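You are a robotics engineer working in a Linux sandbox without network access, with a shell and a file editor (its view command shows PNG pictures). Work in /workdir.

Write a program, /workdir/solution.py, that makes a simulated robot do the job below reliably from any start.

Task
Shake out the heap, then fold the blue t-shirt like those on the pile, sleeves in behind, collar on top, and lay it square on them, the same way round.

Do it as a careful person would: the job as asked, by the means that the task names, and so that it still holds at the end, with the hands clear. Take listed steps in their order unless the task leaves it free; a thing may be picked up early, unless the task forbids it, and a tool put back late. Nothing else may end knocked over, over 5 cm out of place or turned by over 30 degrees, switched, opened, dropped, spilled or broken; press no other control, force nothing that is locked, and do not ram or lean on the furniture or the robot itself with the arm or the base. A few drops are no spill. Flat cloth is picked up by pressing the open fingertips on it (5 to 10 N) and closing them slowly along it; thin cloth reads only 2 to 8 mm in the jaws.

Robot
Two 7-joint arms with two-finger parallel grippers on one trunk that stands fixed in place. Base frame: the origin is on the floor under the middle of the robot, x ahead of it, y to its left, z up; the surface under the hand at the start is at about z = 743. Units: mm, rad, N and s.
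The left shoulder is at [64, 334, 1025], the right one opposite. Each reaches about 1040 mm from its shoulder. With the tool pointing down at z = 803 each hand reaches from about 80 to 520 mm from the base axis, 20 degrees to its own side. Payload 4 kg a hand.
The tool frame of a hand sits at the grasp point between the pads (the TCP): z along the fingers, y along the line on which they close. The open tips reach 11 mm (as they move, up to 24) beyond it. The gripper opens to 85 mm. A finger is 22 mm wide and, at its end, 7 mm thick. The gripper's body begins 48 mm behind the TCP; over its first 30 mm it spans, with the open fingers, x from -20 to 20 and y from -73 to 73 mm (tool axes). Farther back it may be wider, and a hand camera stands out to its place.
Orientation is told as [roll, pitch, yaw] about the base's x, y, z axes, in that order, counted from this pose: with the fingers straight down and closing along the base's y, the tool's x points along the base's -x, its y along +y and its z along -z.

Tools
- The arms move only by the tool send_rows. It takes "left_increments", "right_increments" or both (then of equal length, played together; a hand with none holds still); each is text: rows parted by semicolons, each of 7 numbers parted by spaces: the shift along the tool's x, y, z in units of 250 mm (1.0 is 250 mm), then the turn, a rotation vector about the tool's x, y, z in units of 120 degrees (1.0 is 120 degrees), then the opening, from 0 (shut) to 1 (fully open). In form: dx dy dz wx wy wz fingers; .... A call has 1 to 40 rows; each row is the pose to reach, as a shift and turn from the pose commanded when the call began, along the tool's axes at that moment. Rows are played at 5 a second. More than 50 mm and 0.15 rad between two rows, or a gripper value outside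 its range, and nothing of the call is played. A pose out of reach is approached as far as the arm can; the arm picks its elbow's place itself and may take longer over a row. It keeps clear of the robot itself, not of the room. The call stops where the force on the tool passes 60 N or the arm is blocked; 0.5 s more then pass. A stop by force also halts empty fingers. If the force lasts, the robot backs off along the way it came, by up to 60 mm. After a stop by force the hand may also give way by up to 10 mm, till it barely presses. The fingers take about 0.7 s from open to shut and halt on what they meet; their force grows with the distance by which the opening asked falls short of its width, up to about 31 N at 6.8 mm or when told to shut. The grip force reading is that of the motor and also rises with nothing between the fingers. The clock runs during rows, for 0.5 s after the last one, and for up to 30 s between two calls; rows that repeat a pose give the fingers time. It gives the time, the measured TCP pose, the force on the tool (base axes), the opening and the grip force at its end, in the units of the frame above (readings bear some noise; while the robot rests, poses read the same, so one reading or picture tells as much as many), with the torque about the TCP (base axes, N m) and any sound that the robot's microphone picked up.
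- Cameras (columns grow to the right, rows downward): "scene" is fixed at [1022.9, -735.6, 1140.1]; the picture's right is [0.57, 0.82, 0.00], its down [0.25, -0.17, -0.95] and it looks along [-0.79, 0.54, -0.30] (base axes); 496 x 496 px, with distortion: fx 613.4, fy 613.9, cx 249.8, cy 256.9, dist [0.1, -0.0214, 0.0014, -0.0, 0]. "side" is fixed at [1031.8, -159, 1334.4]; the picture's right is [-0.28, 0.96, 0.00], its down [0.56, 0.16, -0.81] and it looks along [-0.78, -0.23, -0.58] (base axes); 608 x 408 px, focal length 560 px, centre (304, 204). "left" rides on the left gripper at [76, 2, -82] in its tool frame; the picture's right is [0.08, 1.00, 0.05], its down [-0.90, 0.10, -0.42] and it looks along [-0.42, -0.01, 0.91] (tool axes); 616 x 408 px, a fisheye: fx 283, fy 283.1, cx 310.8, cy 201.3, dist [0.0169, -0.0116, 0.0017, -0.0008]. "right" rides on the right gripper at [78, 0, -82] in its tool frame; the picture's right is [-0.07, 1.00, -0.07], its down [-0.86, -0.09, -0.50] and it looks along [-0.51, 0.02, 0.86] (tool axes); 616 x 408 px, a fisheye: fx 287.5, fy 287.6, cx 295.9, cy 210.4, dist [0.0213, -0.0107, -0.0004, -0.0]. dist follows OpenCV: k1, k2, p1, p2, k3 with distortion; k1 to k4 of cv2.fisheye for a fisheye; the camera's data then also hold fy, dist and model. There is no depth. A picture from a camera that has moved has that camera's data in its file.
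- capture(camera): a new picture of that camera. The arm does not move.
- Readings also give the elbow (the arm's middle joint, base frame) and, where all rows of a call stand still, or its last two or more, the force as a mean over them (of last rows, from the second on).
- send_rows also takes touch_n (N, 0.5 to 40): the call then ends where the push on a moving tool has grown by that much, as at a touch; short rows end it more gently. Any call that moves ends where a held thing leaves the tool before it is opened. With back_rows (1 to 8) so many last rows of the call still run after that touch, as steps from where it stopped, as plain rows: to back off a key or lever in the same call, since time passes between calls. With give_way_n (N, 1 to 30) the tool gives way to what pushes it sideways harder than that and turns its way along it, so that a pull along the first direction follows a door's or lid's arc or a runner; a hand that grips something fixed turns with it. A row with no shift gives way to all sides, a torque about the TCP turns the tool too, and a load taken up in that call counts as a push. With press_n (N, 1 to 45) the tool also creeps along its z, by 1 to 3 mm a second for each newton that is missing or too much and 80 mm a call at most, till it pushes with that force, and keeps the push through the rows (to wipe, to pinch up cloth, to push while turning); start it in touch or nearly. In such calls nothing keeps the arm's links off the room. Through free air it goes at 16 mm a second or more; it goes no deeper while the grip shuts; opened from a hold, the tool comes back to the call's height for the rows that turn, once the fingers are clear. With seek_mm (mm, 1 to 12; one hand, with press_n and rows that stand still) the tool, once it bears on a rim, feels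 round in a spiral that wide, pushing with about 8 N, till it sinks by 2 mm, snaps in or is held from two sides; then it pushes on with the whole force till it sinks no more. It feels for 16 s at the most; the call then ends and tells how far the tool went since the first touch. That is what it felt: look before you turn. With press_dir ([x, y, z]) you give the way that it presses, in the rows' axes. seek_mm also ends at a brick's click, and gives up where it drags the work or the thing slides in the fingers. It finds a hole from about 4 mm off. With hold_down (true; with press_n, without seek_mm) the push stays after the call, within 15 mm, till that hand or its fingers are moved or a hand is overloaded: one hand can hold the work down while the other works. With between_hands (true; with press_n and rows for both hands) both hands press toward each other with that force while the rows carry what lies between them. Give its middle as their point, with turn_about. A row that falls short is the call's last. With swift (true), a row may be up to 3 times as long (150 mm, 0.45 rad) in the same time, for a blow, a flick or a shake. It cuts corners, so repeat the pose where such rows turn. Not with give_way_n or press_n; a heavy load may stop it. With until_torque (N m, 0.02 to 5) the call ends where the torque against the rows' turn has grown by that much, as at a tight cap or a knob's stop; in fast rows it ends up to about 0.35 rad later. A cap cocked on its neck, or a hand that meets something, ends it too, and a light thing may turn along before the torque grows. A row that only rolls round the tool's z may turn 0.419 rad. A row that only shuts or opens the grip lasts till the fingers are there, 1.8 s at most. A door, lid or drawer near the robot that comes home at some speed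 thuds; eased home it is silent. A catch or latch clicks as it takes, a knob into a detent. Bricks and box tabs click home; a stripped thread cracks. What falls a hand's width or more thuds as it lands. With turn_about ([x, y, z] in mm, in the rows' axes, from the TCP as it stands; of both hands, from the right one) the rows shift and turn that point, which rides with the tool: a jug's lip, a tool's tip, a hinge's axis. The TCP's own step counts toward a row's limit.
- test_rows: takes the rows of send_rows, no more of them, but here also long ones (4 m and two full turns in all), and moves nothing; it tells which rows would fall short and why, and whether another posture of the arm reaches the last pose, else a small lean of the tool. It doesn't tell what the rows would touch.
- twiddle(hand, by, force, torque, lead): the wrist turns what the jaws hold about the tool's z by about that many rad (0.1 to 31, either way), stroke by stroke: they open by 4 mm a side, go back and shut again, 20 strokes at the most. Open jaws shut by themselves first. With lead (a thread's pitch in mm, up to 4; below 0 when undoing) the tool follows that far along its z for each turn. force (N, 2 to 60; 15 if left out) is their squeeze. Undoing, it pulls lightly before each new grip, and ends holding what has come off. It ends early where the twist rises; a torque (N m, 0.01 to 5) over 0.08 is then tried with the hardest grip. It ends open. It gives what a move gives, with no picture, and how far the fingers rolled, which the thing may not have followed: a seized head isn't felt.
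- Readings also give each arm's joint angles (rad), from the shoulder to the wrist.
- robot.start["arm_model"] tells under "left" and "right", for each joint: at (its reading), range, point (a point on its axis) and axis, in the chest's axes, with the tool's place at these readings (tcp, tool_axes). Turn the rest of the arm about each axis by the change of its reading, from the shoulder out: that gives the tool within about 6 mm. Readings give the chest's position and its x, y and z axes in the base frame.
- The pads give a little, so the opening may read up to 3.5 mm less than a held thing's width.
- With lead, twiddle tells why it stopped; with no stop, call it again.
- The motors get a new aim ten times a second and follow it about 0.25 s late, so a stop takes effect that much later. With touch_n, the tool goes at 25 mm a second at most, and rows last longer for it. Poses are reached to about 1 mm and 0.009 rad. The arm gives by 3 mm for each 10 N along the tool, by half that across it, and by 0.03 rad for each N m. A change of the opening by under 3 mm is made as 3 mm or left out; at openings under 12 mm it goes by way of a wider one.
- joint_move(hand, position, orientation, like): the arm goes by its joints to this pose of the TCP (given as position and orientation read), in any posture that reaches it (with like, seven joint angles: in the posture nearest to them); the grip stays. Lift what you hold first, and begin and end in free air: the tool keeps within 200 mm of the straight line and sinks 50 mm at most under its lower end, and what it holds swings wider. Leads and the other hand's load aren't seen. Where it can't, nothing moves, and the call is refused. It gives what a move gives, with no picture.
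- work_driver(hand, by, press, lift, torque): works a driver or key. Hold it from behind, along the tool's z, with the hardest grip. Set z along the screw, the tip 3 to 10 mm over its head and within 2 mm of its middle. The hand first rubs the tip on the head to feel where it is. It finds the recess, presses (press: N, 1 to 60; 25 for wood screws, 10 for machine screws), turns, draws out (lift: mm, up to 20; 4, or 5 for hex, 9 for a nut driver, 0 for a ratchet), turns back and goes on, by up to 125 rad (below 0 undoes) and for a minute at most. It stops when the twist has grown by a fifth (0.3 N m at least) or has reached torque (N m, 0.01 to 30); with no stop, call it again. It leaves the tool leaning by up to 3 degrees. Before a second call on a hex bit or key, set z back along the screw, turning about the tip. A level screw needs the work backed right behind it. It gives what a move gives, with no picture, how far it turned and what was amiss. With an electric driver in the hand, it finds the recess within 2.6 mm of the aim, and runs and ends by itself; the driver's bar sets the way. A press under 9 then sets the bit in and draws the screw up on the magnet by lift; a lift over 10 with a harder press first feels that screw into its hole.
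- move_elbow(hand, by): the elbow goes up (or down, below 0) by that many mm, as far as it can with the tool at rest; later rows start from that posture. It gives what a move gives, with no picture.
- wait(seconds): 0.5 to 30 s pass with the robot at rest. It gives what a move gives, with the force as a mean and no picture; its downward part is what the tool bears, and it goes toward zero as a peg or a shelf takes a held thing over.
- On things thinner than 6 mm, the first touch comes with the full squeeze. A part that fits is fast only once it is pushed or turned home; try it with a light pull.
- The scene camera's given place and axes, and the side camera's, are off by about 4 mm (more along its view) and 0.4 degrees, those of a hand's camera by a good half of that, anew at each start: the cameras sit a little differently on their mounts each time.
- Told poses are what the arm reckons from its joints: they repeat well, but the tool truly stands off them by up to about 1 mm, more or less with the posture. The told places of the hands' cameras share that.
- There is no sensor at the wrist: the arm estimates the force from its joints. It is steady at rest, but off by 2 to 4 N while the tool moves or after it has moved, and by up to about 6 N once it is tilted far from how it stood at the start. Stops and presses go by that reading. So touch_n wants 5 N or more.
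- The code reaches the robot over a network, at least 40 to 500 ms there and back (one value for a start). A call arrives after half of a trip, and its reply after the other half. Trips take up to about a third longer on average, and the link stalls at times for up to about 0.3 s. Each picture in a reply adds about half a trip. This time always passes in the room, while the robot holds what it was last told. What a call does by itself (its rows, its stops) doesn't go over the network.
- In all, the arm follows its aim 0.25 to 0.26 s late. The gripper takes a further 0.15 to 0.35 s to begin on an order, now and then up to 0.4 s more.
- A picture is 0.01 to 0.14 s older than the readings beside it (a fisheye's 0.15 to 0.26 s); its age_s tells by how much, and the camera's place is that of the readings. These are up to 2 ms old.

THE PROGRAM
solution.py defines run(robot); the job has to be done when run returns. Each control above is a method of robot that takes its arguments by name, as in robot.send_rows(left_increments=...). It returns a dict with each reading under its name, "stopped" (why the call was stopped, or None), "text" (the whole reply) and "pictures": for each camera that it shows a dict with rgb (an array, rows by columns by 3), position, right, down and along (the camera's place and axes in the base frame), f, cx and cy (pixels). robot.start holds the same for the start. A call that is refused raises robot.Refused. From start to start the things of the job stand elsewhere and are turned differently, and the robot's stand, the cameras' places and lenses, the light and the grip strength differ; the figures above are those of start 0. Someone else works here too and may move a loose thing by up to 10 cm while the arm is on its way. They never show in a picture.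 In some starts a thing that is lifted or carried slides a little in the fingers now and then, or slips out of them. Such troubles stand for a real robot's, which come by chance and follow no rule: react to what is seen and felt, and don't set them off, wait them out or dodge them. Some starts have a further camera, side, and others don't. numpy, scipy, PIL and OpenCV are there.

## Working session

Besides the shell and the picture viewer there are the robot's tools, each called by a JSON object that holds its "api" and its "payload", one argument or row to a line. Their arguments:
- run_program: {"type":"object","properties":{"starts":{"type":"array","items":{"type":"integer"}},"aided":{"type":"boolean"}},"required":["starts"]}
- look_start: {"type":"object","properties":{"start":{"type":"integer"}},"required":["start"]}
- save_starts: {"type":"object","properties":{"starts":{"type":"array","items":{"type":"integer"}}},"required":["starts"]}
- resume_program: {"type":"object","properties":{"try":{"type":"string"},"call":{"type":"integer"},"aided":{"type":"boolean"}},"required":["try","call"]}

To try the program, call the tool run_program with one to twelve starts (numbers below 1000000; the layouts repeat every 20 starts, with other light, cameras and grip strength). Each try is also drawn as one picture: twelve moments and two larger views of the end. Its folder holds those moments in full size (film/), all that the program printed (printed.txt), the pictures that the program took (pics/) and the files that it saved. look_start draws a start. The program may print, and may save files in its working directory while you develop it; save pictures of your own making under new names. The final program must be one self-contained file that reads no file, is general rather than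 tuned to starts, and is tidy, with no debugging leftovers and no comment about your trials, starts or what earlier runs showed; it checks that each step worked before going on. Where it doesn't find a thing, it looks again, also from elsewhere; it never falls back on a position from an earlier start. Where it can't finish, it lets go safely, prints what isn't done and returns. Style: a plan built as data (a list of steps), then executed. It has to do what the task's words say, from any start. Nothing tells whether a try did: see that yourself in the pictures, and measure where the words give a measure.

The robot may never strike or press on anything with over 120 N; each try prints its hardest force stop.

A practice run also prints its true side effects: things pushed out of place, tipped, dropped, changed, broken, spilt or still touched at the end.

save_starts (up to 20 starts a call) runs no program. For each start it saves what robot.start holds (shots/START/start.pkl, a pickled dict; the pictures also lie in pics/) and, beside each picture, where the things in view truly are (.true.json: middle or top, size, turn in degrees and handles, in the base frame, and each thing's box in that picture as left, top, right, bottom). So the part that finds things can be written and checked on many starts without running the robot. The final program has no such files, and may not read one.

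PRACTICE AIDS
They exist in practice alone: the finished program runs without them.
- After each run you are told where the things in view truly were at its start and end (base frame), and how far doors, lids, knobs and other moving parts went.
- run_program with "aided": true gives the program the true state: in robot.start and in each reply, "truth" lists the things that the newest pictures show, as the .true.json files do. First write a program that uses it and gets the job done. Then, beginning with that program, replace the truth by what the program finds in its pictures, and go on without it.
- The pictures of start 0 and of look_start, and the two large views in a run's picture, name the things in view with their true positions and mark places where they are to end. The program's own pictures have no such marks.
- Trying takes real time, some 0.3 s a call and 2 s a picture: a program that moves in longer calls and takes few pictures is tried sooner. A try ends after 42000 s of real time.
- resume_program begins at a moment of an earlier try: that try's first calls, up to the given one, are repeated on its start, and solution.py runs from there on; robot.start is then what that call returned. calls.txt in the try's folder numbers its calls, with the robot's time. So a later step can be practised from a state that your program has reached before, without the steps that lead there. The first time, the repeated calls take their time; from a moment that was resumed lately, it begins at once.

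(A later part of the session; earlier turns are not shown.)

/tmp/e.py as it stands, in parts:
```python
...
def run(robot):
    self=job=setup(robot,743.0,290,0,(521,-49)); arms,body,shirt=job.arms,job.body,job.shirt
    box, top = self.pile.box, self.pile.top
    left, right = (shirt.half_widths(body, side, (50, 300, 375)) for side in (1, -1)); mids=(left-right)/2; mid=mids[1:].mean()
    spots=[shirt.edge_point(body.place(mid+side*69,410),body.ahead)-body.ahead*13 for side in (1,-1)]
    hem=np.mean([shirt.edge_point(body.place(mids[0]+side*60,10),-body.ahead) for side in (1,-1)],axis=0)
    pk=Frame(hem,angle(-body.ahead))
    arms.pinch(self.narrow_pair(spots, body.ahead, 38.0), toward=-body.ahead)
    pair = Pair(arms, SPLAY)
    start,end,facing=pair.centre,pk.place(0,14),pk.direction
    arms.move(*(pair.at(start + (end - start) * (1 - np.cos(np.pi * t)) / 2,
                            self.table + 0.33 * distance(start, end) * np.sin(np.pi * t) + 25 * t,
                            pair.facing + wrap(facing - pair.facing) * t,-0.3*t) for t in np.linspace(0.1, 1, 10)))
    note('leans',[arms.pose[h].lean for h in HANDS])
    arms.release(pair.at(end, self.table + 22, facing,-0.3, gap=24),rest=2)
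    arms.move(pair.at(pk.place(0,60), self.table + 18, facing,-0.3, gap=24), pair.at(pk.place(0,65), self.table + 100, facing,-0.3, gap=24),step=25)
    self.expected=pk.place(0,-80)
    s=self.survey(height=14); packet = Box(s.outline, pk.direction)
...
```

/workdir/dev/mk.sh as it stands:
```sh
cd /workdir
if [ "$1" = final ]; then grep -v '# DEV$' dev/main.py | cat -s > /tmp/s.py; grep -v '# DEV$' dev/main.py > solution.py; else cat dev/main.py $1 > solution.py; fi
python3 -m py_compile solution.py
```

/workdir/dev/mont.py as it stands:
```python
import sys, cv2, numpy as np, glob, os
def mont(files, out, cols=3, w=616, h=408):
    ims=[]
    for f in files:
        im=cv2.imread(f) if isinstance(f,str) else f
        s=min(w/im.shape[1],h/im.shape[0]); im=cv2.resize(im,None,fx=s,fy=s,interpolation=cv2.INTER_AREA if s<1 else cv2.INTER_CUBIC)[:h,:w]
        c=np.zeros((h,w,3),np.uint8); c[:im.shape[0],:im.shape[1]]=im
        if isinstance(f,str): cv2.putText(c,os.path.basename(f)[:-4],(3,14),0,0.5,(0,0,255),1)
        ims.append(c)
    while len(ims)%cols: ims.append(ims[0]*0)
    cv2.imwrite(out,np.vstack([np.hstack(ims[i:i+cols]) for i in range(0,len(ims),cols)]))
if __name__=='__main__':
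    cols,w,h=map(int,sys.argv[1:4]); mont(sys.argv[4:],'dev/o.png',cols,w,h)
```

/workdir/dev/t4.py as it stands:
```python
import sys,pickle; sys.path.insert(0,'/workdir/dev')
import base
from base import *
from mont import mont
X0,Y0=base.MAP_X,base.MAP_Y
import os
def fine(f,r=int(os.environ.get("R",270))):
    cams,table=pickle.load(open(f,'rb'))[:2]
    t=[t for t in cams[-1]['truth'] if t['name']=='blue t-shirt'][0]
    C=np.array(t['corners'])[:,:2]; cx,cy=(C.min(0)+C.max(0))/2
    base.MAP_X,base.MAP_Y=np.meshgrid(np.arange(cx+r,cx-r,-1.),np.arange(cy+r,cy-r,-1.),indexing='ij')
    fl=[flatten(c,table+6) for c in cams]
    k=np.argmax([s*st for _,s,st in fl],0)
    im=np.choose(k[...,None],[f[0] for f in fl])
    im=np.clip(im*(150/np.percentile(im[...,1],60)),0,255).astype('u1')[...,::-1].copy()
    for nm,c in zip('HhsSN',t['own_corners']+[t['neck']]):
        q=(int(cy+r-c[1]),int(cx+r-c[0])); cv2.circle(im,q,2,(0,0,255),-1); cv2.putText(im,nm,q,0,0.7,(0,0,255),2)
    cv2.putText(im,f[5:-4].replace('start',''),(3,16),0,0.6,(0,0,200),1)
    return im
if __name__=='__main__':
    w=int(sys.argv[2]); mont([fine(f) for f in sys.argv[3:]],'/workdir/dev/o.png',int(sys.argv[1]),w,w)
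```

View /workdir/dev/o.png

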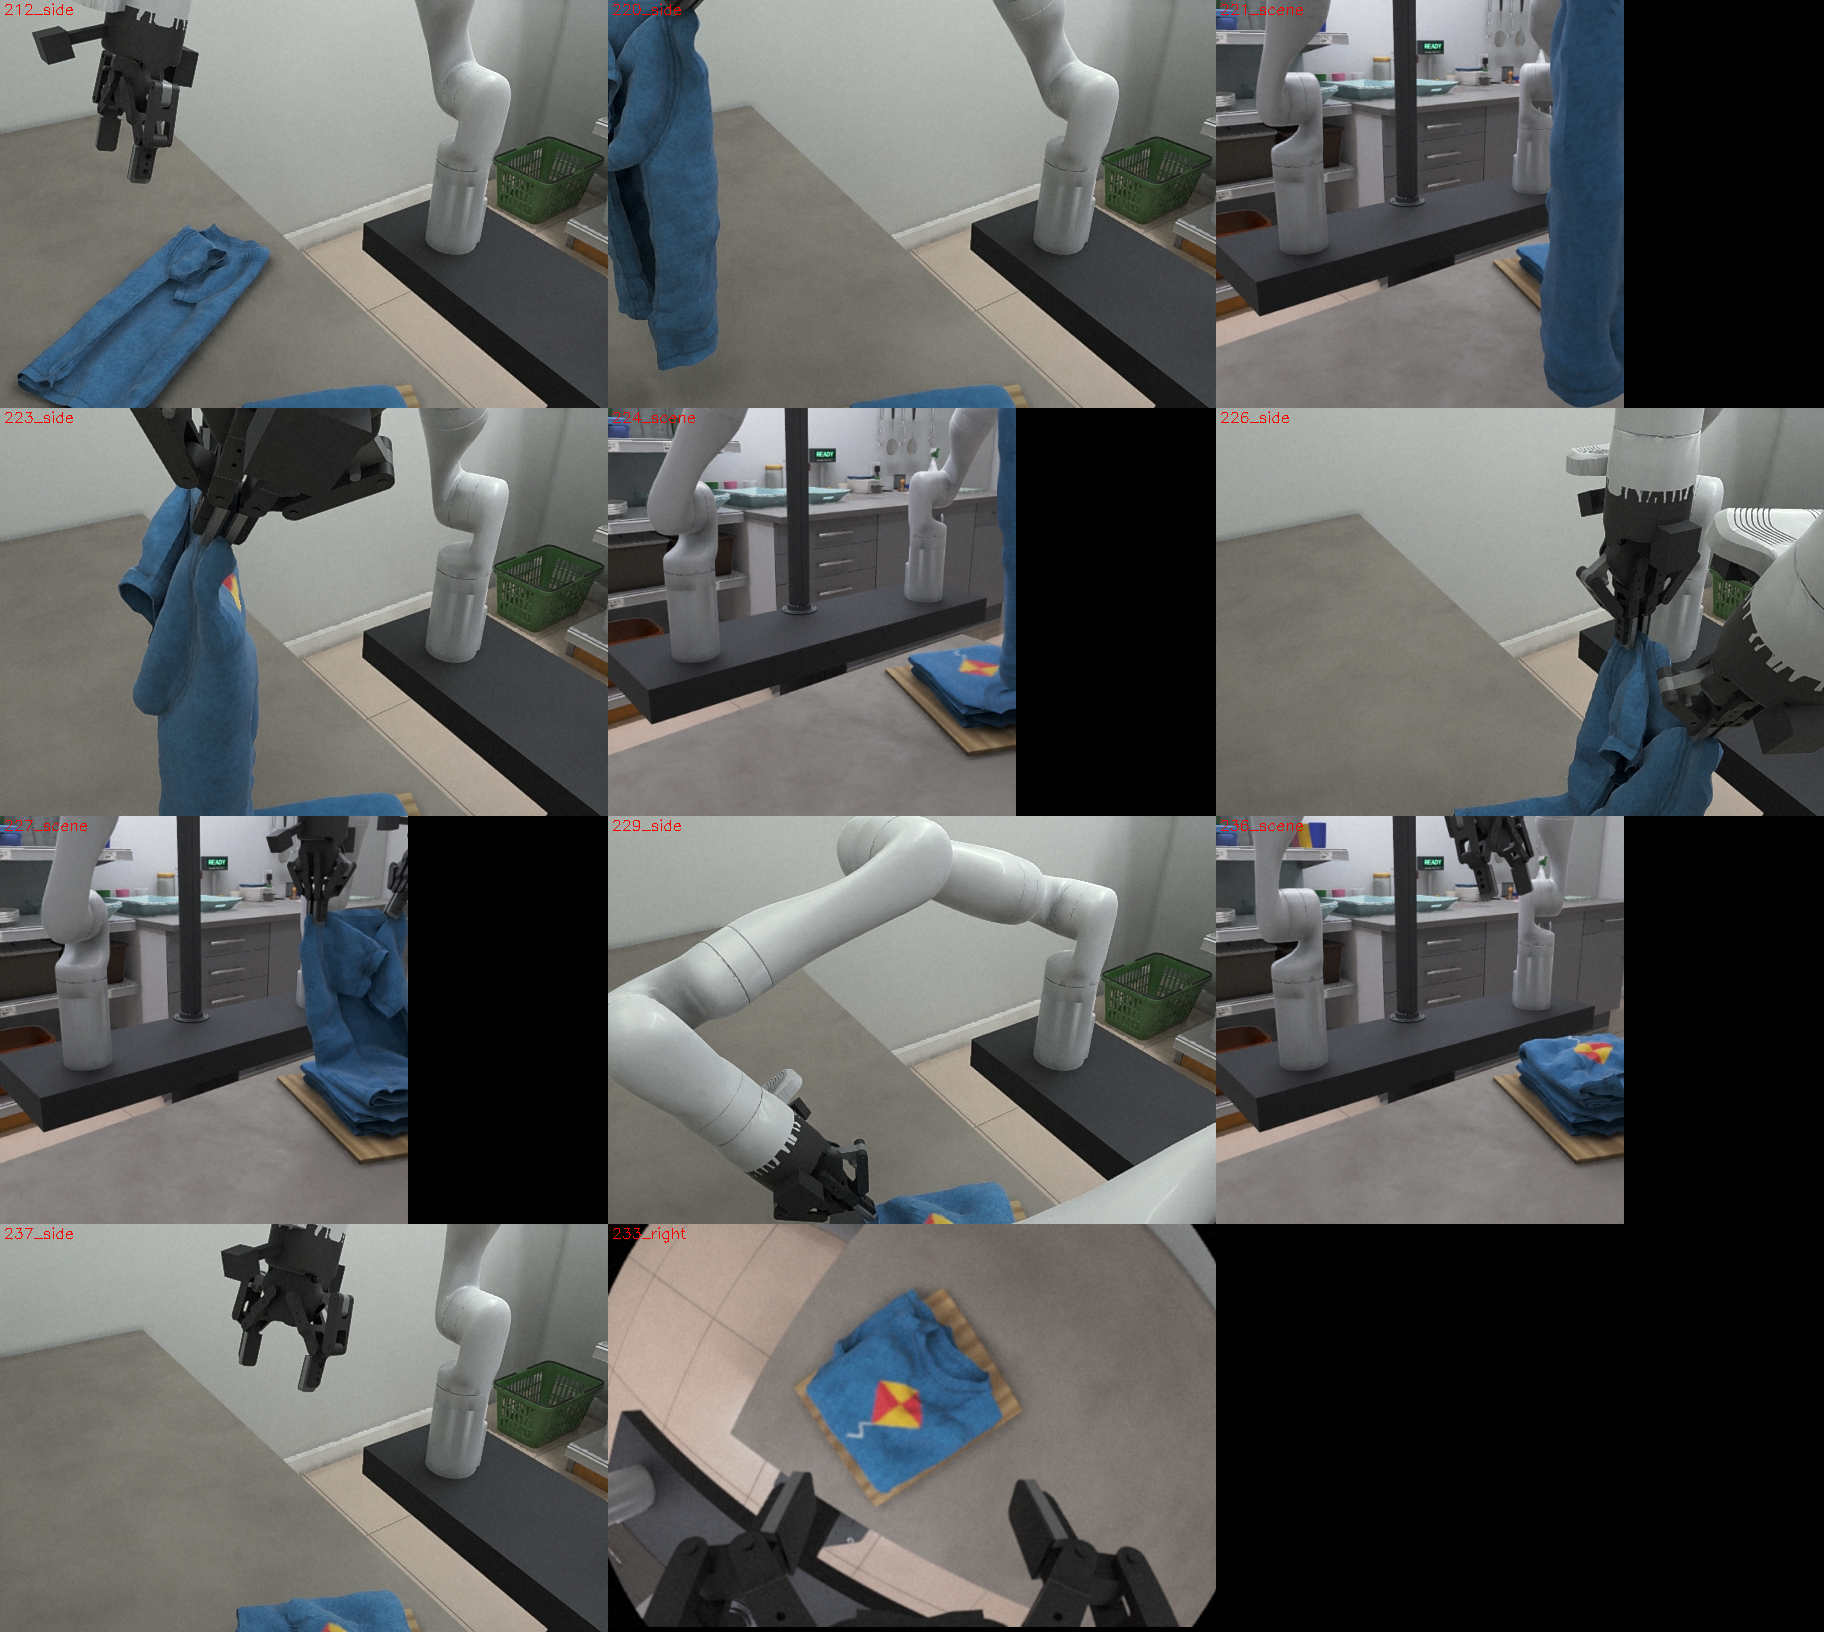

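```bash
cd /workdir; sed -i 's/-body.ahead\*13 for/-body.ahead*21 for/; s/body.ahead, 38.0), toward/body.ahead, 36.0), toward/; s/pk.place(0,14),pk.direction/pk.place(0,8),pk.direction/' dev/x4.py; cat dev/h.py dev/x4.py > /tmp/e.py; sh dev/mk.sh /tmp/e.py; grep -A1 elbows runs/023_start8[149]/log.txt | grep ' R[0-9]' | cut -c1-150 | tail -20
```

```text
runs/023_start81/log.txt-  426 R3733 l[679, -335, 769] e5 F-2.0 w37.9 J0.3,0.7,0.4 r[774, -559, 769] e4 F1.8 w37.9 J0.3,1.3,-0.7 
runs/023_start81/log.txt-  609 R4645 l[690, -314, 769] e4 F-1.0 w32.4 J0.4,0.8,0.3 r[746, -448, 769] e1 F0.6 w31.7 J0.3,1.3,-0.8 
runs/023_start81/log.txt-  637 R4753 l[379, -510, 769] e2 F-1.9 w80.4 J0.3,0.7,-0.0 r[447, -628, 769] e2 F1.3 w82.3 J0.2,0.7,-0.1 
runs/023_start84/log.txt-  84 R496 l[561, -513, 764] e3 F-2.1 w50.4 J0.4,0.3,0.3 r[635, -805, 764] e1 F-0.1 w50.4 J0.0,1.4,0.8 
runs/023_start84/log.txt-  137 R1082 l[386, -526, 764] e1 F-1.4 w49.9 J0.2,0.6,0.3 r[588, -503, 764] e1 F-0.7 w49.2 J-0.1,0.9,1.1 
runs/023_start84/log.txt-  186 R1639 l[348, -478, 764] e3 F-1.6 w51.5 J0.4,0.9,-0.4 r[466, -703, 764] e4 F0.2 w49.7 J0.2,0.9,-1.0 
runs/023_start84/log.txt-  243 R2270 l[414, -425, 764] e2 F0.8 w49.2 J0.3,1.0,-0.4 r[653, -791, 764] e2 F0.8 w50.4 J0.4,1.3,-0.2 
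runs/023_start84/log.txt-  330 R2974 l[399, -410, 764] e0 F1.0 w50.4 J0.2,1.1,-0.2 r[632, -775, 764] e1 F-0.3 w50.4 J0.2,1.4,-0.4 
runs/023_start84/log.txt-  381 R3244 l[440, -431, 764] e3 F-0.6 w49.2 J-0.0,0.9,0.3 r[675, -661, 764] e5 F-0.5 w48.8 J-0.0,1.3,0.6 
runs/023_start84/log.txt-  426 R3558 l[419, -432, 764] e12 F-0.2 w37.5 J0.3,0.9,-0.6 r[662, -409, 764] e9 F-1.2 w38.4 J-0.0,1.0,0.2 
runs/023_start84/log.txt-  472 R3775 l[348, -461, 764] e1 F-0.6 w38.4 J0.1,1.0,0.0 r[460, -678, 764] e0 F-0.8 w38.0 J0.1,0.8,-0.2 
runs/023_start84/log.txt-  594 R4324 l[719, -338, 764] e3 F-1.6 w31.5 J0.1,0.5,0.4 r[782, -468, 764] e2 F0.3 w32.0 J0.4,1.4,-0.8 
runs/023_start84/log.txt-  624 R4447 l[395, -495, 764] e1 F0.3 w80.0 J0.3,0.7,0.0 r[452, -618, 764] e1 F-0.7 w82.3 J0.3,0.7,-0.1 
runs/023_start89/log.txt-  79 R429 l[471, -402, 777] e3 F-0.8 w50.5 J-0.1,0.9,0.3 r[676, -730, 777] e1 F-0.7 w49.2 J0.4,1.3,0.1 
runs/023_start89/log.txt-  126 R881 l[408, -446, 777] e2 F-1.1 w49.2 J-0.1,0.9,0.1 r[616, -594, 777] e2 F-0.2 w49.2 J0.2,1.1,-1.0 
runs/023_start89/log.txt-  172 R1325 l[595, -310, 777] e4 F-1.2 w50.5 J-0.1,1.0,0.5 r[809, -466, 777] e5 F-0.1 w50.5 J-0.1,1.3,0.4 
runs/023_start89/log.txt-  223 R1853 l[591, -287, 777] e5 F-1.2 w49.2 J0.0,1.1,0.5 r[356, -432, 777] e3 F0.8 w49.5 J-0.0,0.4,0.1 
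runs/023_start89/log.txt-  267 R2237 l[700, -273, 777] e5 F-2.5 w38.3 J0.1,0.9,0.3 r[807, -493, 777] e8 F0.1 w37.6 J0.3,1.3,-0.7 
runs/023_start89/log.txt-  437 R3341 l[691, -288, 777] e0 F-1.7 w32.3 J0.3,0.8,0.3 r[740, -425, 777] e0 F0.3 w32.3 J0.3,1.3,-0.8 
runs/023_start89/log.txt-  464 R3497 l[375, -469, 777] e2 F-0.9 w82.8 J0.3,0.9,-0.0 r[441, -588, 777] e1 F1.1 w82.8 J0.2,0.6,-0.2 
```

{"api": "resume_program", "payload": {
  "try": "019_start60",
  "call": 165,
  "aided": true
}}

```text
start 60: the program crashed; ended at 367 s after 42 calls; force stops 0; side effects: none; picture: runs/026_start60/film.png
truly, at the start (base frame, mm): blue t-shirt middle [583.0, -372.0, 770.0], its own corners (two of the hem, then the upper outer ends) [[632.0, -416.0, 744.0], [644.0, -325.0, 744.0], [629.0, -288.0, 744.0], [587.0, -466.0, 744.0]], the middle of its top edge [503.0, -310.0, 744.0], 20% lying open; folded blue t-shirt middle [521.0, -49.0, 782.0], turned -111.0 degrees; folded blue t-shirt middle [527.0, -47.0, 761.0], turned -113.0 degrees; pile board middle [525.0, -48.0, 747.0], turned -112.0 degrees
truly, at the end (base frame, mm): blue t-shirt middle [506.0, -44.0, 805.0], its own corners (two of the hem, then the upper outer ends) [[579.0, 10.0, 799.0], [538.0, -105.0, 808.0], [576.0, -39.0, 801.0], [524.0, -80.0, 804.0]], the middle of its top edge [620.0, -76.0, 794.0], 31% lying open; folded blue t-shirt middle [521.0, -49.0, 782.0], turned -111.0 degrees; folded blue t-shirt middle [527.0, -47.0, 761.0], turned -113.0 degrees; pile board middle [525.0, -48.0, 747.0], turned -112.0 degrees
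Traceback (most recent call last):
  File "solution.py", line 1180, in run
    arms.move(station(end + 35, 130, 0, 70), step=25)
    ~~~~~~~~~^^^^^^^^^^^^^^^^^^^^^^^^^^^^^^^^^^^^^^^^
  File "solution.py", line 268, in move
    return self.play(paths, **options)
           ~~~~~~~~~^^^^^^^^^^^^^^^^^^
  File "solution.py", line 259, in play
    raise Setback('a move was stopped')
<run_path>.Setback: a move was stopped
```

```bash
cd /workdir; d=$(ls -d runs/026*); grep -v '^  [0-9]' $d/log.txt | cut -c1-200; tail -32 $d/log.txt | grep '^  [0-9]' | cut -c1-200; rm dev/o.png; python3 dev/mont.py 4 456 306 $(ls $d/pics/*.png | tail -n +7)
```

```text
untwist right [0.094, 0.243, -0.576, 1.55, 0.187, 1.044, -0.148] None
pile [521.1 -47.1] -19.79 177.14 216.28 781.05 [  2.6 -20.5]
 truth map 1 [[732, -245, 753], [765, -345, 764], [458, -468, 774], [512, -485, 766], [408, -531, 750]] 0.54 786.00
strip 194.53 438.92
  elbows 0.39 -0.02 None
leans [array([ 0.1, -0.7]), array([ 0.1, -0.2])]
 truth map 2 [[724, -232, 745], [770, -344, 752], [745, -280, 752], [745, -336, 751], [808, -261, 747]] 0.31 788.00
packet [  2.7 -54.7] 2.42 202.95 236.22
  T book [[73, 6, 2], [-44, -19, 9], [2, 58, 4], [22, -112, 330]] 45.00
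  elbows 0.28 0.07 None
  T pinched [[68, -34, 4], [-47, -35, 9], [5, 22, 10], [-65, -38, -1]] 41.00
hang 134.82 16.71
  T lifted [[70, -155, 242], [-45, -157, 246], [10, -118, 204], [-65, -158, 244]] 274.00
  T laid [[72, 21, 61], [-47, 18, 64], [5, 73, 51], [-68, 16, 60]] 92.00
  T opened [[72, 32, 55], [-47, 35, 59], [5, 101, 51], [-68, 51, 53]] 87.00
  311 R8 l[465, 293, 1043] e1 F-0.2 w82.7 J0.8,1.4,0.2 r[542, -422, 1073] e1 F0.0 w85.0 J-0.2,1.0,-0.0 
  313 R10 l[465, 293, 1043] e1 F-0.7 w82.7 J0.8,1.4,0.2 r[441, -508, 1073] e1 F-1.3 w85.0 J-0.1,1.0,0.0 
  315 R12 l[465, 293, 1043] e0 F-1.2 w82.7 J0.8,1.4,0.2 r[634, -277, 1073] e1 F-0.5 w85.0 J-0.4,1.1,-0.1 
  320 R15 l[394, -466, 812] e4 F-0.5 w35.5 J0.4,1.0,-0.0 r[471, -580, 812] e2 F-0.2 w36.3 J-0.0,0.8,-0.4 
  323 R20 l[394, -466, 777] e5 F-0.1 w35.5 J0.4,0.9,0.0 r[471, -580, 777] e2 F-0.4 w36.3 J-0.0,0.7,-0.4 
  326 R44 l[409, -455, 742] e6 F4.4 w2.7 J0.4,0.8,0.1 r[486, -570, 742] e6 F9.9 w5.5 J-0.0,0.7,-0.5 
  331 R107 l[728, -235, 768] e3 F1.3 w2.7 J0.1,1.0,0.8 r[806, -349, 768] e1 F-1.2 w5.1 J0.1,1.4,-1.0 
  333 R132 l[728, -235, 765] e1 F0.4 w23.8 J0.1,1.0,0.8 r[806, -349, 765] e1 F-0.5 w24.6 J0.1,1.3,-1.0 
  335 R165 l[775, -203, 843] e1 F0.0 w23.8 J0.0,0.9,0.9 r[853, -316, 843] e0 F0.7 w24.6 J0.1,1.2,-1.0 
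  338 R167 l[465, 293, 1043] e2 F-0.7 w85.0 J0.6,1.4,0.2 r[655, -341, 1073] e1 F-1.6 w85.0 J-0.2,1.1,-0.1 
  343 R172 l[712, -244, 812] e2 F-1.5 w56.6 J0.3,1.0,0.2 r[789, -356, 812] e1 F-1.0 w56.6 J0.1,1.5,-0.9 
  346 R182 l[712, -244, 777] e2 F-1.7 w56.6 J0.3,0.9,0.2 r[789, -356, 777] e0 F0.2 w56.6 J0.1,1.4,-0.9 
  349 R229 l[689, -259, 742] e9 F7.3 w7.4 J0.3,0.8,0.2 r[766, -372, 742] e10 F8.2 w9.0 J0.1,1.2,-0.9 
  352 R274 l[590, -327, 988] e1 F-1.1 w7.4 J0.3,1.1,0.0 r[667, -439, 988] e1 F0.6 w9.0 J0.0,1.6,-0.7 
  357 R333 l[433, 57, 971] e1 F0.5 w7.0 J-0.2,0.8,1.9 r[387, -71, 971] e2 F-3.2 w8.6 J-0.0,1.0,-2.7 
  361 R391 l[560, 11, 803] e0 F1.2 w7.0 J-0.7,0.1,2.7 r[514, -117, 803] e1 F2.6 w8.2 J0.5,0.3,-2.9 
  363 R437 l[560, 11, 796] e5 F6.4 w7.0 J0.1,1.1,1.9 r[514, -117, 796] e8 F13.5 w8.2 J0.0,0.8,-2.3 
  366 R492 l[593, -1, 796] e1 F1.2 w70.6 J0.1,1.1,1.8 r[547, -129, 796] e4 F7.2 w71.4 J0.0,0.9,-2.3 
  367 R511 l[593, -1, 911] e45 F0.5 w70.6 J0.2,1.2,1.7 r[547, -129, 911] e45 F-0.5 w70.6 J0.0,1.0,-2.3 clock: 366.9 left_gripper_width: 70.6 left_grasp_force: 0.0 left_joint angles: [0.391, 0.881, 0.1
```

View /workdir/dev/o.png

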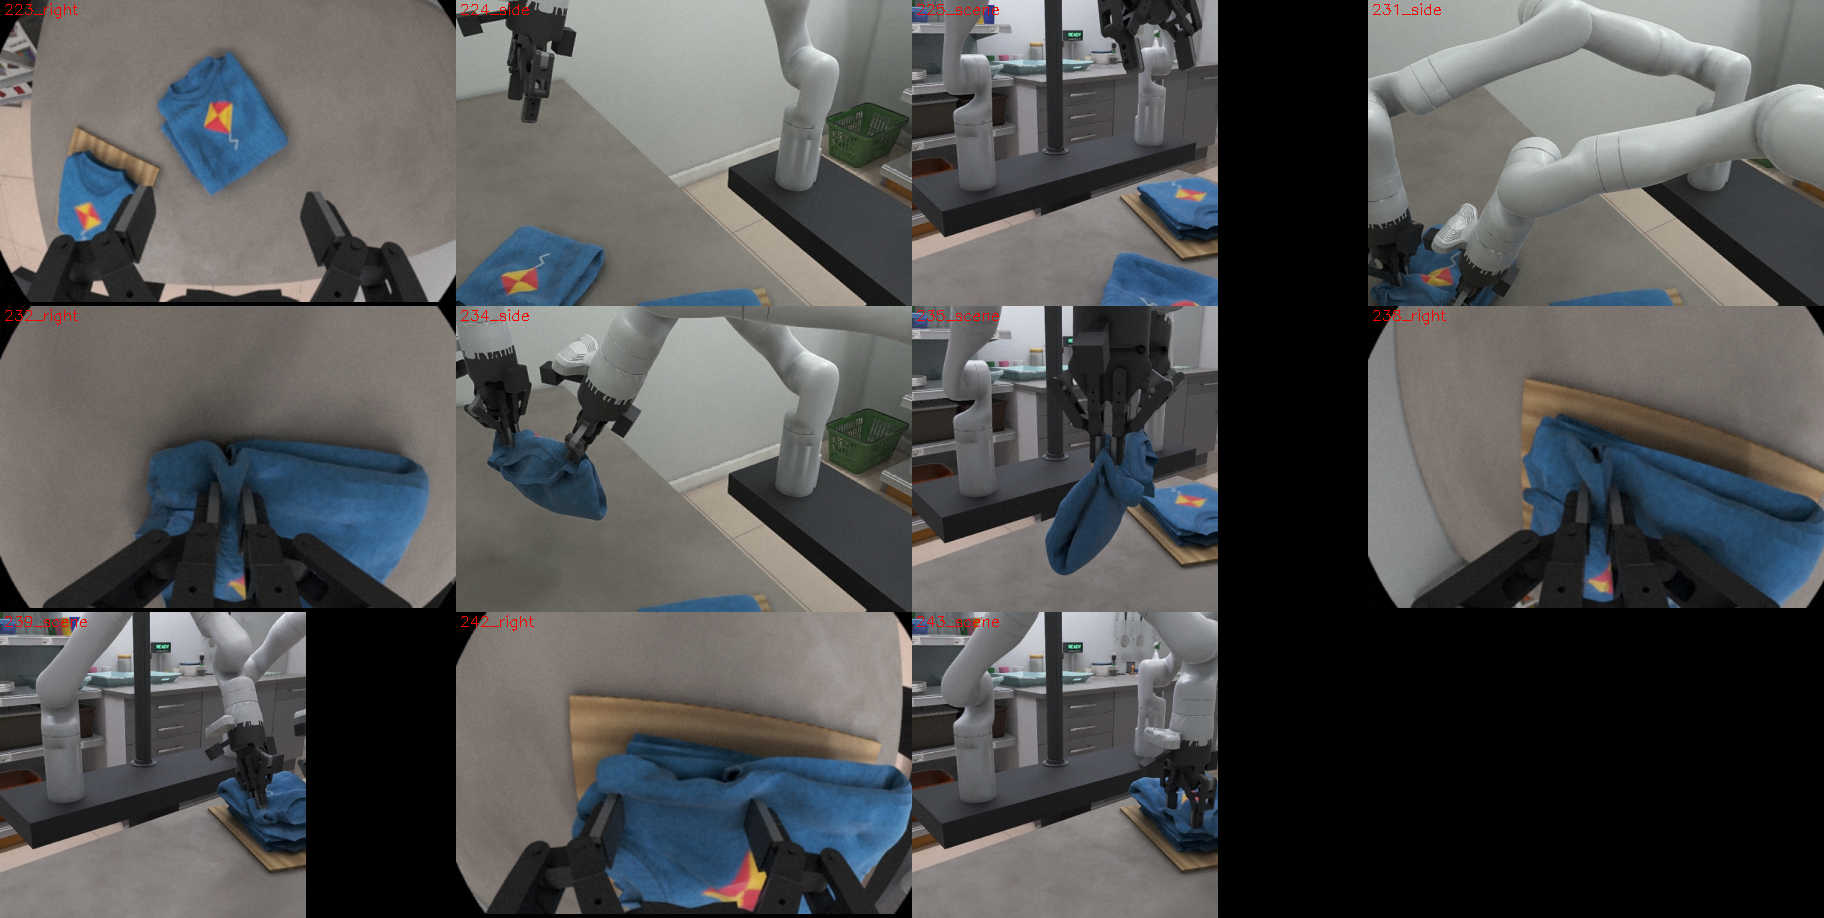

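```bash
cd /workdir; d=$(ls -d runs/026*); tail -1 $d/log.txt; tail -3 $d/calls.txt | cut -c1-600; ls $d/film; R=170 python3 dev/t4.py 1 600 $d/map02.pkl
```

```text
  367 R511 l[593, -1, 911] e45 F0.5 w70.6 J0.2,1.2,1.7 r[547, -129, 911] e45 F-0.5 w70.6 J0.0,1.0,-2.3 clock: 366.9 left_gripper_width: 70.6 left_grasp_force: 0.0 left_joint angles: [0.391, 0.881, 0.168, 1.119, -0.646, 1.25, 1.717] right_gripper_width: 70.6 right_grasp_force: 0.2 right_joint angles: [0.405, 0.663, 0.021, 1.459, -0.01, 1.018, -2.267] left joints allow a turn about the tool's z of: [2.269, -4.887] right joints allow a turn about the tool's z of: [1.571, -6.109] stopped in row 4 (right hand): the held thing left the tool; the commanded pose is now the measured one
205 365.8 s capture
206 365.9 s capture
207 366.9 s send_rows
00_299s.png
01_315s.png
02_315s.png
03_333s.png
04_339s.png
05_339s.png
06_352s.png
07_352s.png
08_361s.png
09_366s.png
10_366s.png
11_367s.png
```

View /workdir/runs/026_start60/film.png

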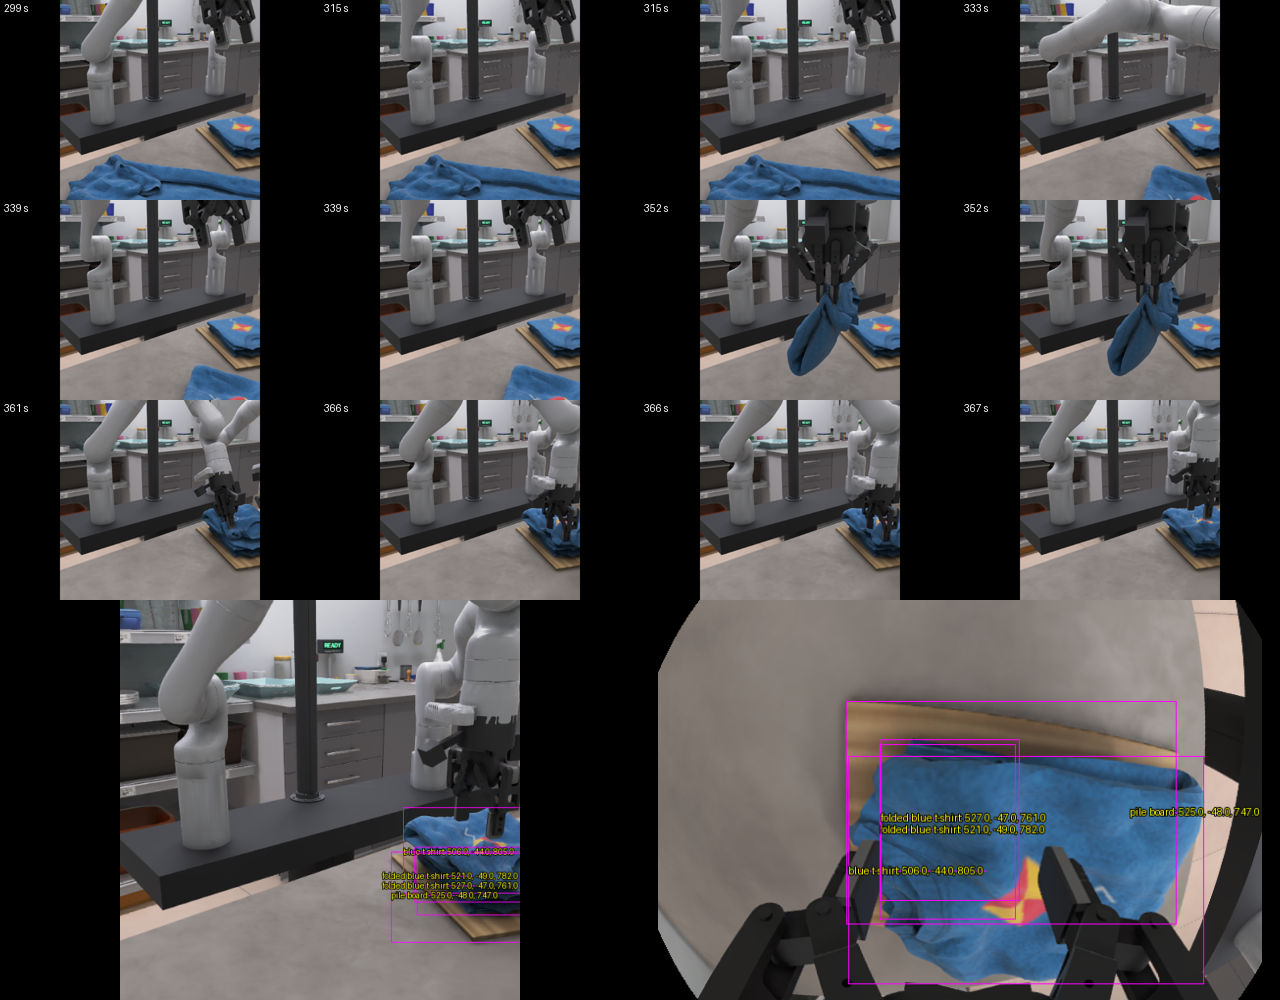

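View /workdir/dev/o.png

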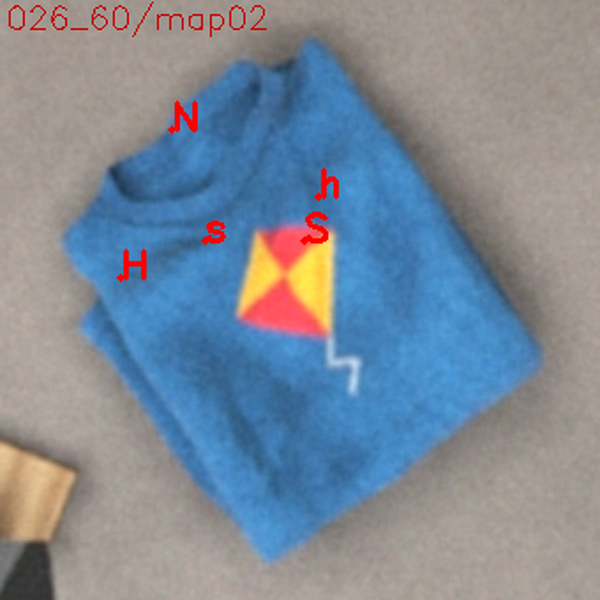

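```bash
cd /workdir; for n in 81 84 85 88 89 92 94 96 97 98; do echo "== $n"; grep -E '^(side|sleeve|corner|SLIP)' runs/023_start$n/log.txt | sed 's/\.[0-9 ]/ /g; s/  */ /g' | awk '/^side/{printf "\n%s",$0; next} {printf "   > %s",$0}'; echo; done; ls runs/023_start98/pics/*.png | tail -16; tail -32 runs/023_start98/calls.txt | head -20
```

```text
== 81

side -1 [155 156 153 153 154 156 213 241 218 161 ]   > sleeve 316 154 4
side -1 [103 99 95 94 93 92 90 90 90 88 ]   > corner 15 3 1 2
side -1 [95 97 96 96 94 94 92 92 91 89 ]   > corner 9 0 0 4
side -1 [93 97 96 95 94 94 92 92 91 90 ]
side 1 [151 147 146 147 149 151 196 228 194 152 ]   > sleeve 316 141 3
side 1 [158 145 129 120 113 106 101 100 94 92 ]   > corner 69 0 -4 8
side 1 [ 89 93 96 98 101 105 106 104 101 98 ]   > sleeve 276 19 1
side 1 [ 95 98 103 103 106 106 102 104 102 99 ]   > sleeve 196 19 6
side 1 [ 98 99 101 102 101 109 109 107 104 101 ]   > sleeve 276 22 9
side 1 [ 99 100 102 103 105 107 105 108 107 104 ]
== 84

side -1 [153 153 153 154 154 153 196 224 237 184 ]   > sleeve 316 137 4
side -1 [100 98 94 91 88 84 83 83 83 81 ]   > corner 13 3 0 0
side -1 [85 90 90 91 90 87 86 85 84 83 ]
side 1 [153 148 145 141 139 169 183 182 174 142 ]   > sleeve 316 95 0
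side 1 [156 147 139 129 118 113 106 100 94 94 ]   > corner 68 7 -4 2
side 1 [91 92 91 94 94 99 98 98 97 92 ]
== 85

side -1 [156 159 159 157 158 158 196 193 191 182 ]   > sleeve 316 107 4
side -1 [131 146 120 102 98 94 91 89 94 100 ]   > corner 60 6 19 2
side -1 [88 90 91 90 89 89 88 86 93 97 ]
side 1 [147 144 148 145 141 136 196 194 177 155 ]   > sleeve 316 103 1
side 1 [147 144 146 139 132 125 119 110 102 93 ]   > corner 61 1 15 8
side 1 [85 89 92 93 93 93 94 97 96 91 ]
== 88

side -1 [139 151 156 155 153 150 183 185 184 176 ]   > sleeve 316 98 2
side -1 [ 97 106 106 104 100 96 92 91 94 96 ]   > corner 18 5 22 7
side -1 [79 85 87 89 92 93 91 92 96 99 ]
side 1 [152 152 153 154 151 148 153 156 157 151 ]   > sleeve 316 69 1
side 1 [142 166 157 147 135 112 102 104 103 104 ]   > corner 78 3 18 1
side 1 [ 93 90 92 93 93 99 104 105 104 102 ]   > sleeve 296 19 6
side 1 [ 94 101 98 97 93 94 93 99 98 100 ]   > corner 15 8 21 5
side 1 [ 79 84 91 93 97 99 101 103 102 101 ]   > sleeve 336 16 4
side 1 [ 85 91 94 95 93 95 95 96 104 107 ]
== 89

side -1 [156 156 153 152 154 156 207 215 193 159 ]   > sleeve 316 122 7
side -1 [103 99 97 97 97 96 93 91 91 92 ]   > corner 16 5 10 1
side -1 [89 95 98 98 98 97 95 92 92 93 ]
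side 1 [146 146 146 147 148 147 195 229 197 160 ]   > sleeve 316 140 8
side 1 [141 129 119 115 109 104 100 97 97 94 ]   > corner 52 1 8 4
side 1 [ 84 87 91 96 98 100 101 101 99 96 ]   > sleeve 276 14 9
side 1 [ 91 93 96 99 101 100 98 101 101 97 ]   > sleeve 336 15 5
side 1 [ 93 95 99 102 104 104 103 102 99 102 ]   > sleeve 216 18 4
side 1 [ 94 95 97 96 94 93 103 105 102 104 ]
== 92

side -1 [151 151 151 153 154 156 209 225 209 166 ]   > sleeve 316 133 0
side -1 [91 91 89 86 86 84 84 84 84 85 ]
side 1 [138 143 145 145 143 140 208 225 190 149 ]   > sleeve 316 135 3
side 1 [137 137 129 116 108 105 99 96 93 90 ]   > corner 49 6 8 2
side 1 [104 102 101 100 99 98 98 96 95 91 ]   > corner 19 6 0 0
side 1 [ 97 99 99 101 100 100 101 98 98 93 ]   > corner 11 7 -1 9
side 1 [ 89 95 100 102 101 102 103 100 99 94 ]   > sleeve 276 17 0
side 1 [108 106 105 99 97 98 97 101 102 100 ]
== 94

side -1 [159 159 155 153 153 155 192 178 161 137 ]   > sleeve 316 88 9
side -1 [162 161 151 133 117 100 90 102 91 92 ]   > corner 76 8 11 8
== 96

side -1 [155 158 155 155 160 158 196 192 178 140 ]   > sleeve 316 102 0
side -1 [96 92 92 95 94 94 90 90 91 90 ]
side 1 [149 149 150 150 150 151 208 240 223 158 ]   > sleeve 316 153 2
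side 1 [136 133 98 85 81 82 86 88 90 88 ]   > corner 52 1 5 7
side 1 [87 87 86 85 84 84 86 90 90 89 ]
== 97

side -1 [156 158 154 153 154 157 209 234 209 161 ]   > sleeve 316 147 8
side -1 [98 96 96 96 94 93 87 87 88 86 ]   > corner 11 0 9 4
side -1 [95 99 99 99 97 94 88 87 88 84 ]
side 1 [150 146 143 144 146 146 188 224 195 163 ]   > sleeve 316 138 5
side 1 [141 130 118 117 111 104 101 99 94 93 ]   > corner 59 6 7 8
side 1 [ 82 88 91 94 97 100 99 98 95 93 ]   > sleeve 256 13 2
side 1 [ 87 90 94 95 98 98 98 101 97 95 ]   > sleeve 316 14 5
side 1 [ 89 91 95 96 100 101 101 99 102 101 ]   > sleeve 356 16 9
side 1 [ 90 93 97 98 102 103 105 101 98 101 ]
== 98

side -1 [154 158 158 158 160 160 209 230 226 175 ]   > sleeve 316 142 1
side -1 [107 104 102 96 94 93 92 91 94 93 ]   > corner 19 1 13 2
side -1 [ 96 101 100 98 97 96 94 92 91 89 ]
side 1 [150 149 147 144 143 180 215 232 205 160 ]   > sleeve 316 140 5
side 1 [150 140 112 104 103 96 97 98 97 91 ]   > corner 63 5 10 9
side 1 [ 86 87 89 95 95 99 100 100 99 92 ]   > sleeve 296 14 0
side 1 [ 93 94 92 96 96 100 99 101 105 97 ]   > sleeve 356 18 5
side 1 [ 93 94 94 97 99 104 104 105 101 104 ]   > sleeve 316 17 6
side 1 [ 95 96 94 97 98 102 103 103 106 108 ]
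runs/023_start98/pics/237_right.png
runs/023_start98/pics/245_right.png
runs/023_start98/pics/250_right.png
runs/023_start98/pics/252_right.png
runs/023_start98/pics/253_side.png
runs/023_start98/pics/254_scene.png
runs/023_start98/pics/259_right.png
runs/023_start98/pics/261_right.png
runs/023_start98/pics/262_side.png
runs/023_start98/pics/263_scene.png
runs/023_start98/pics/268_right.png
runs/023_start98/pics/270_right.png
runs/023_start98/pics/271_side.png
runs/023_start98/pics/272_scene.png
runs/023_start98/pics/273_scene.png
runs/023_start98/pics/274_side.png
209 421.6 s send_rows
210 424.2 s send_rows
211 428.5 s send_rows
212 428.8 s capture
213 430.6 s send_rows
214 430.9 s capture
215 431.7 s capture
216 432.0 s capture
217 436.1 s send_rows
218 439.7 s send_rows
219 441.6 s send_rows
220 445.7 s send_rows
221 446.0 s capture
222 448.6 s send_rows
223 448.8 s capture
224 449.6 s capture
225 449.9 s capture
226 454.0 s send_rows
227 456.9 s send_rows
228 458.8 s send_rows
```

```bash
cd /workdir; python3 - <<'E'
import glob,json,numpy as np,cv2,sys
sys.path.insert(0,'dev')
from mont import mont
F=[]
for n in (98,81,96,92):
    P=sorted(glob.glob(f'runs/023_start{n}/pics/*.png'))
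    i=max(k for k in range(4,len(P)) if all('right' in P[k-j] for j in range(1,5)) and 'right' not in P[k])
    F+=[P[i-5],P[i-3],P[i-2]]
print(F); mont(F,'dev/o.png',3,500,332)
print(open(F[1][:-3]+'json').read())
E
grep -n 'pile' runs/0{16,17,19,23}*/log.txt | awk -F'[][]' '/:pile/{split($1,a,"/"); split($2,b," "); split($3,c," "); if(c[3]>208&&c[3]<222&&c[2]<183&&c[4]<800){ if(a[2]==p && ((b[1]-x)^2+(b[2]-y)^2)>100) print a[2],a[3],x,y,"->",$2,$3; p=a[2];x=b[1];y=b[2]}}'
```

```text
['runs/023_start98/pics/235_right.png', 'runs/023_start98/pics/245_right.png', 'runs/023_start98/pics/250_right.png', 'runs/023_start81/pics/374_right.png', 'runs/023_start81/pics/384_right.png', 'runs/023_start81/pics/389_right.png', 'runs/023_start96/pics/323_right.png', 'runs/023_start96/pics/333_right.png', 'runs/023_start96/pics/338_right.png', 'runs/023_start92/pics/305_right.png', 'runs/023_start92/pics/314_right.png', 'runs/023_start92/pics/320_right.png']
{"position": [420.7, -225.8, 1091.3], "right": [-0.9258, -0.3771, 0.0278], "down": [-0.3133, 0.8064, 0.5015], "along": [-0.2116, 0.4556, -0.8647], "f": 314.9, "cx": 294.4, "cy": 209.6, "fy": 315.0, "dist": [-0.0112, -0.025, -0.0039, -0.0008], "model": "fisheye", "age_s": 0.182}
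```

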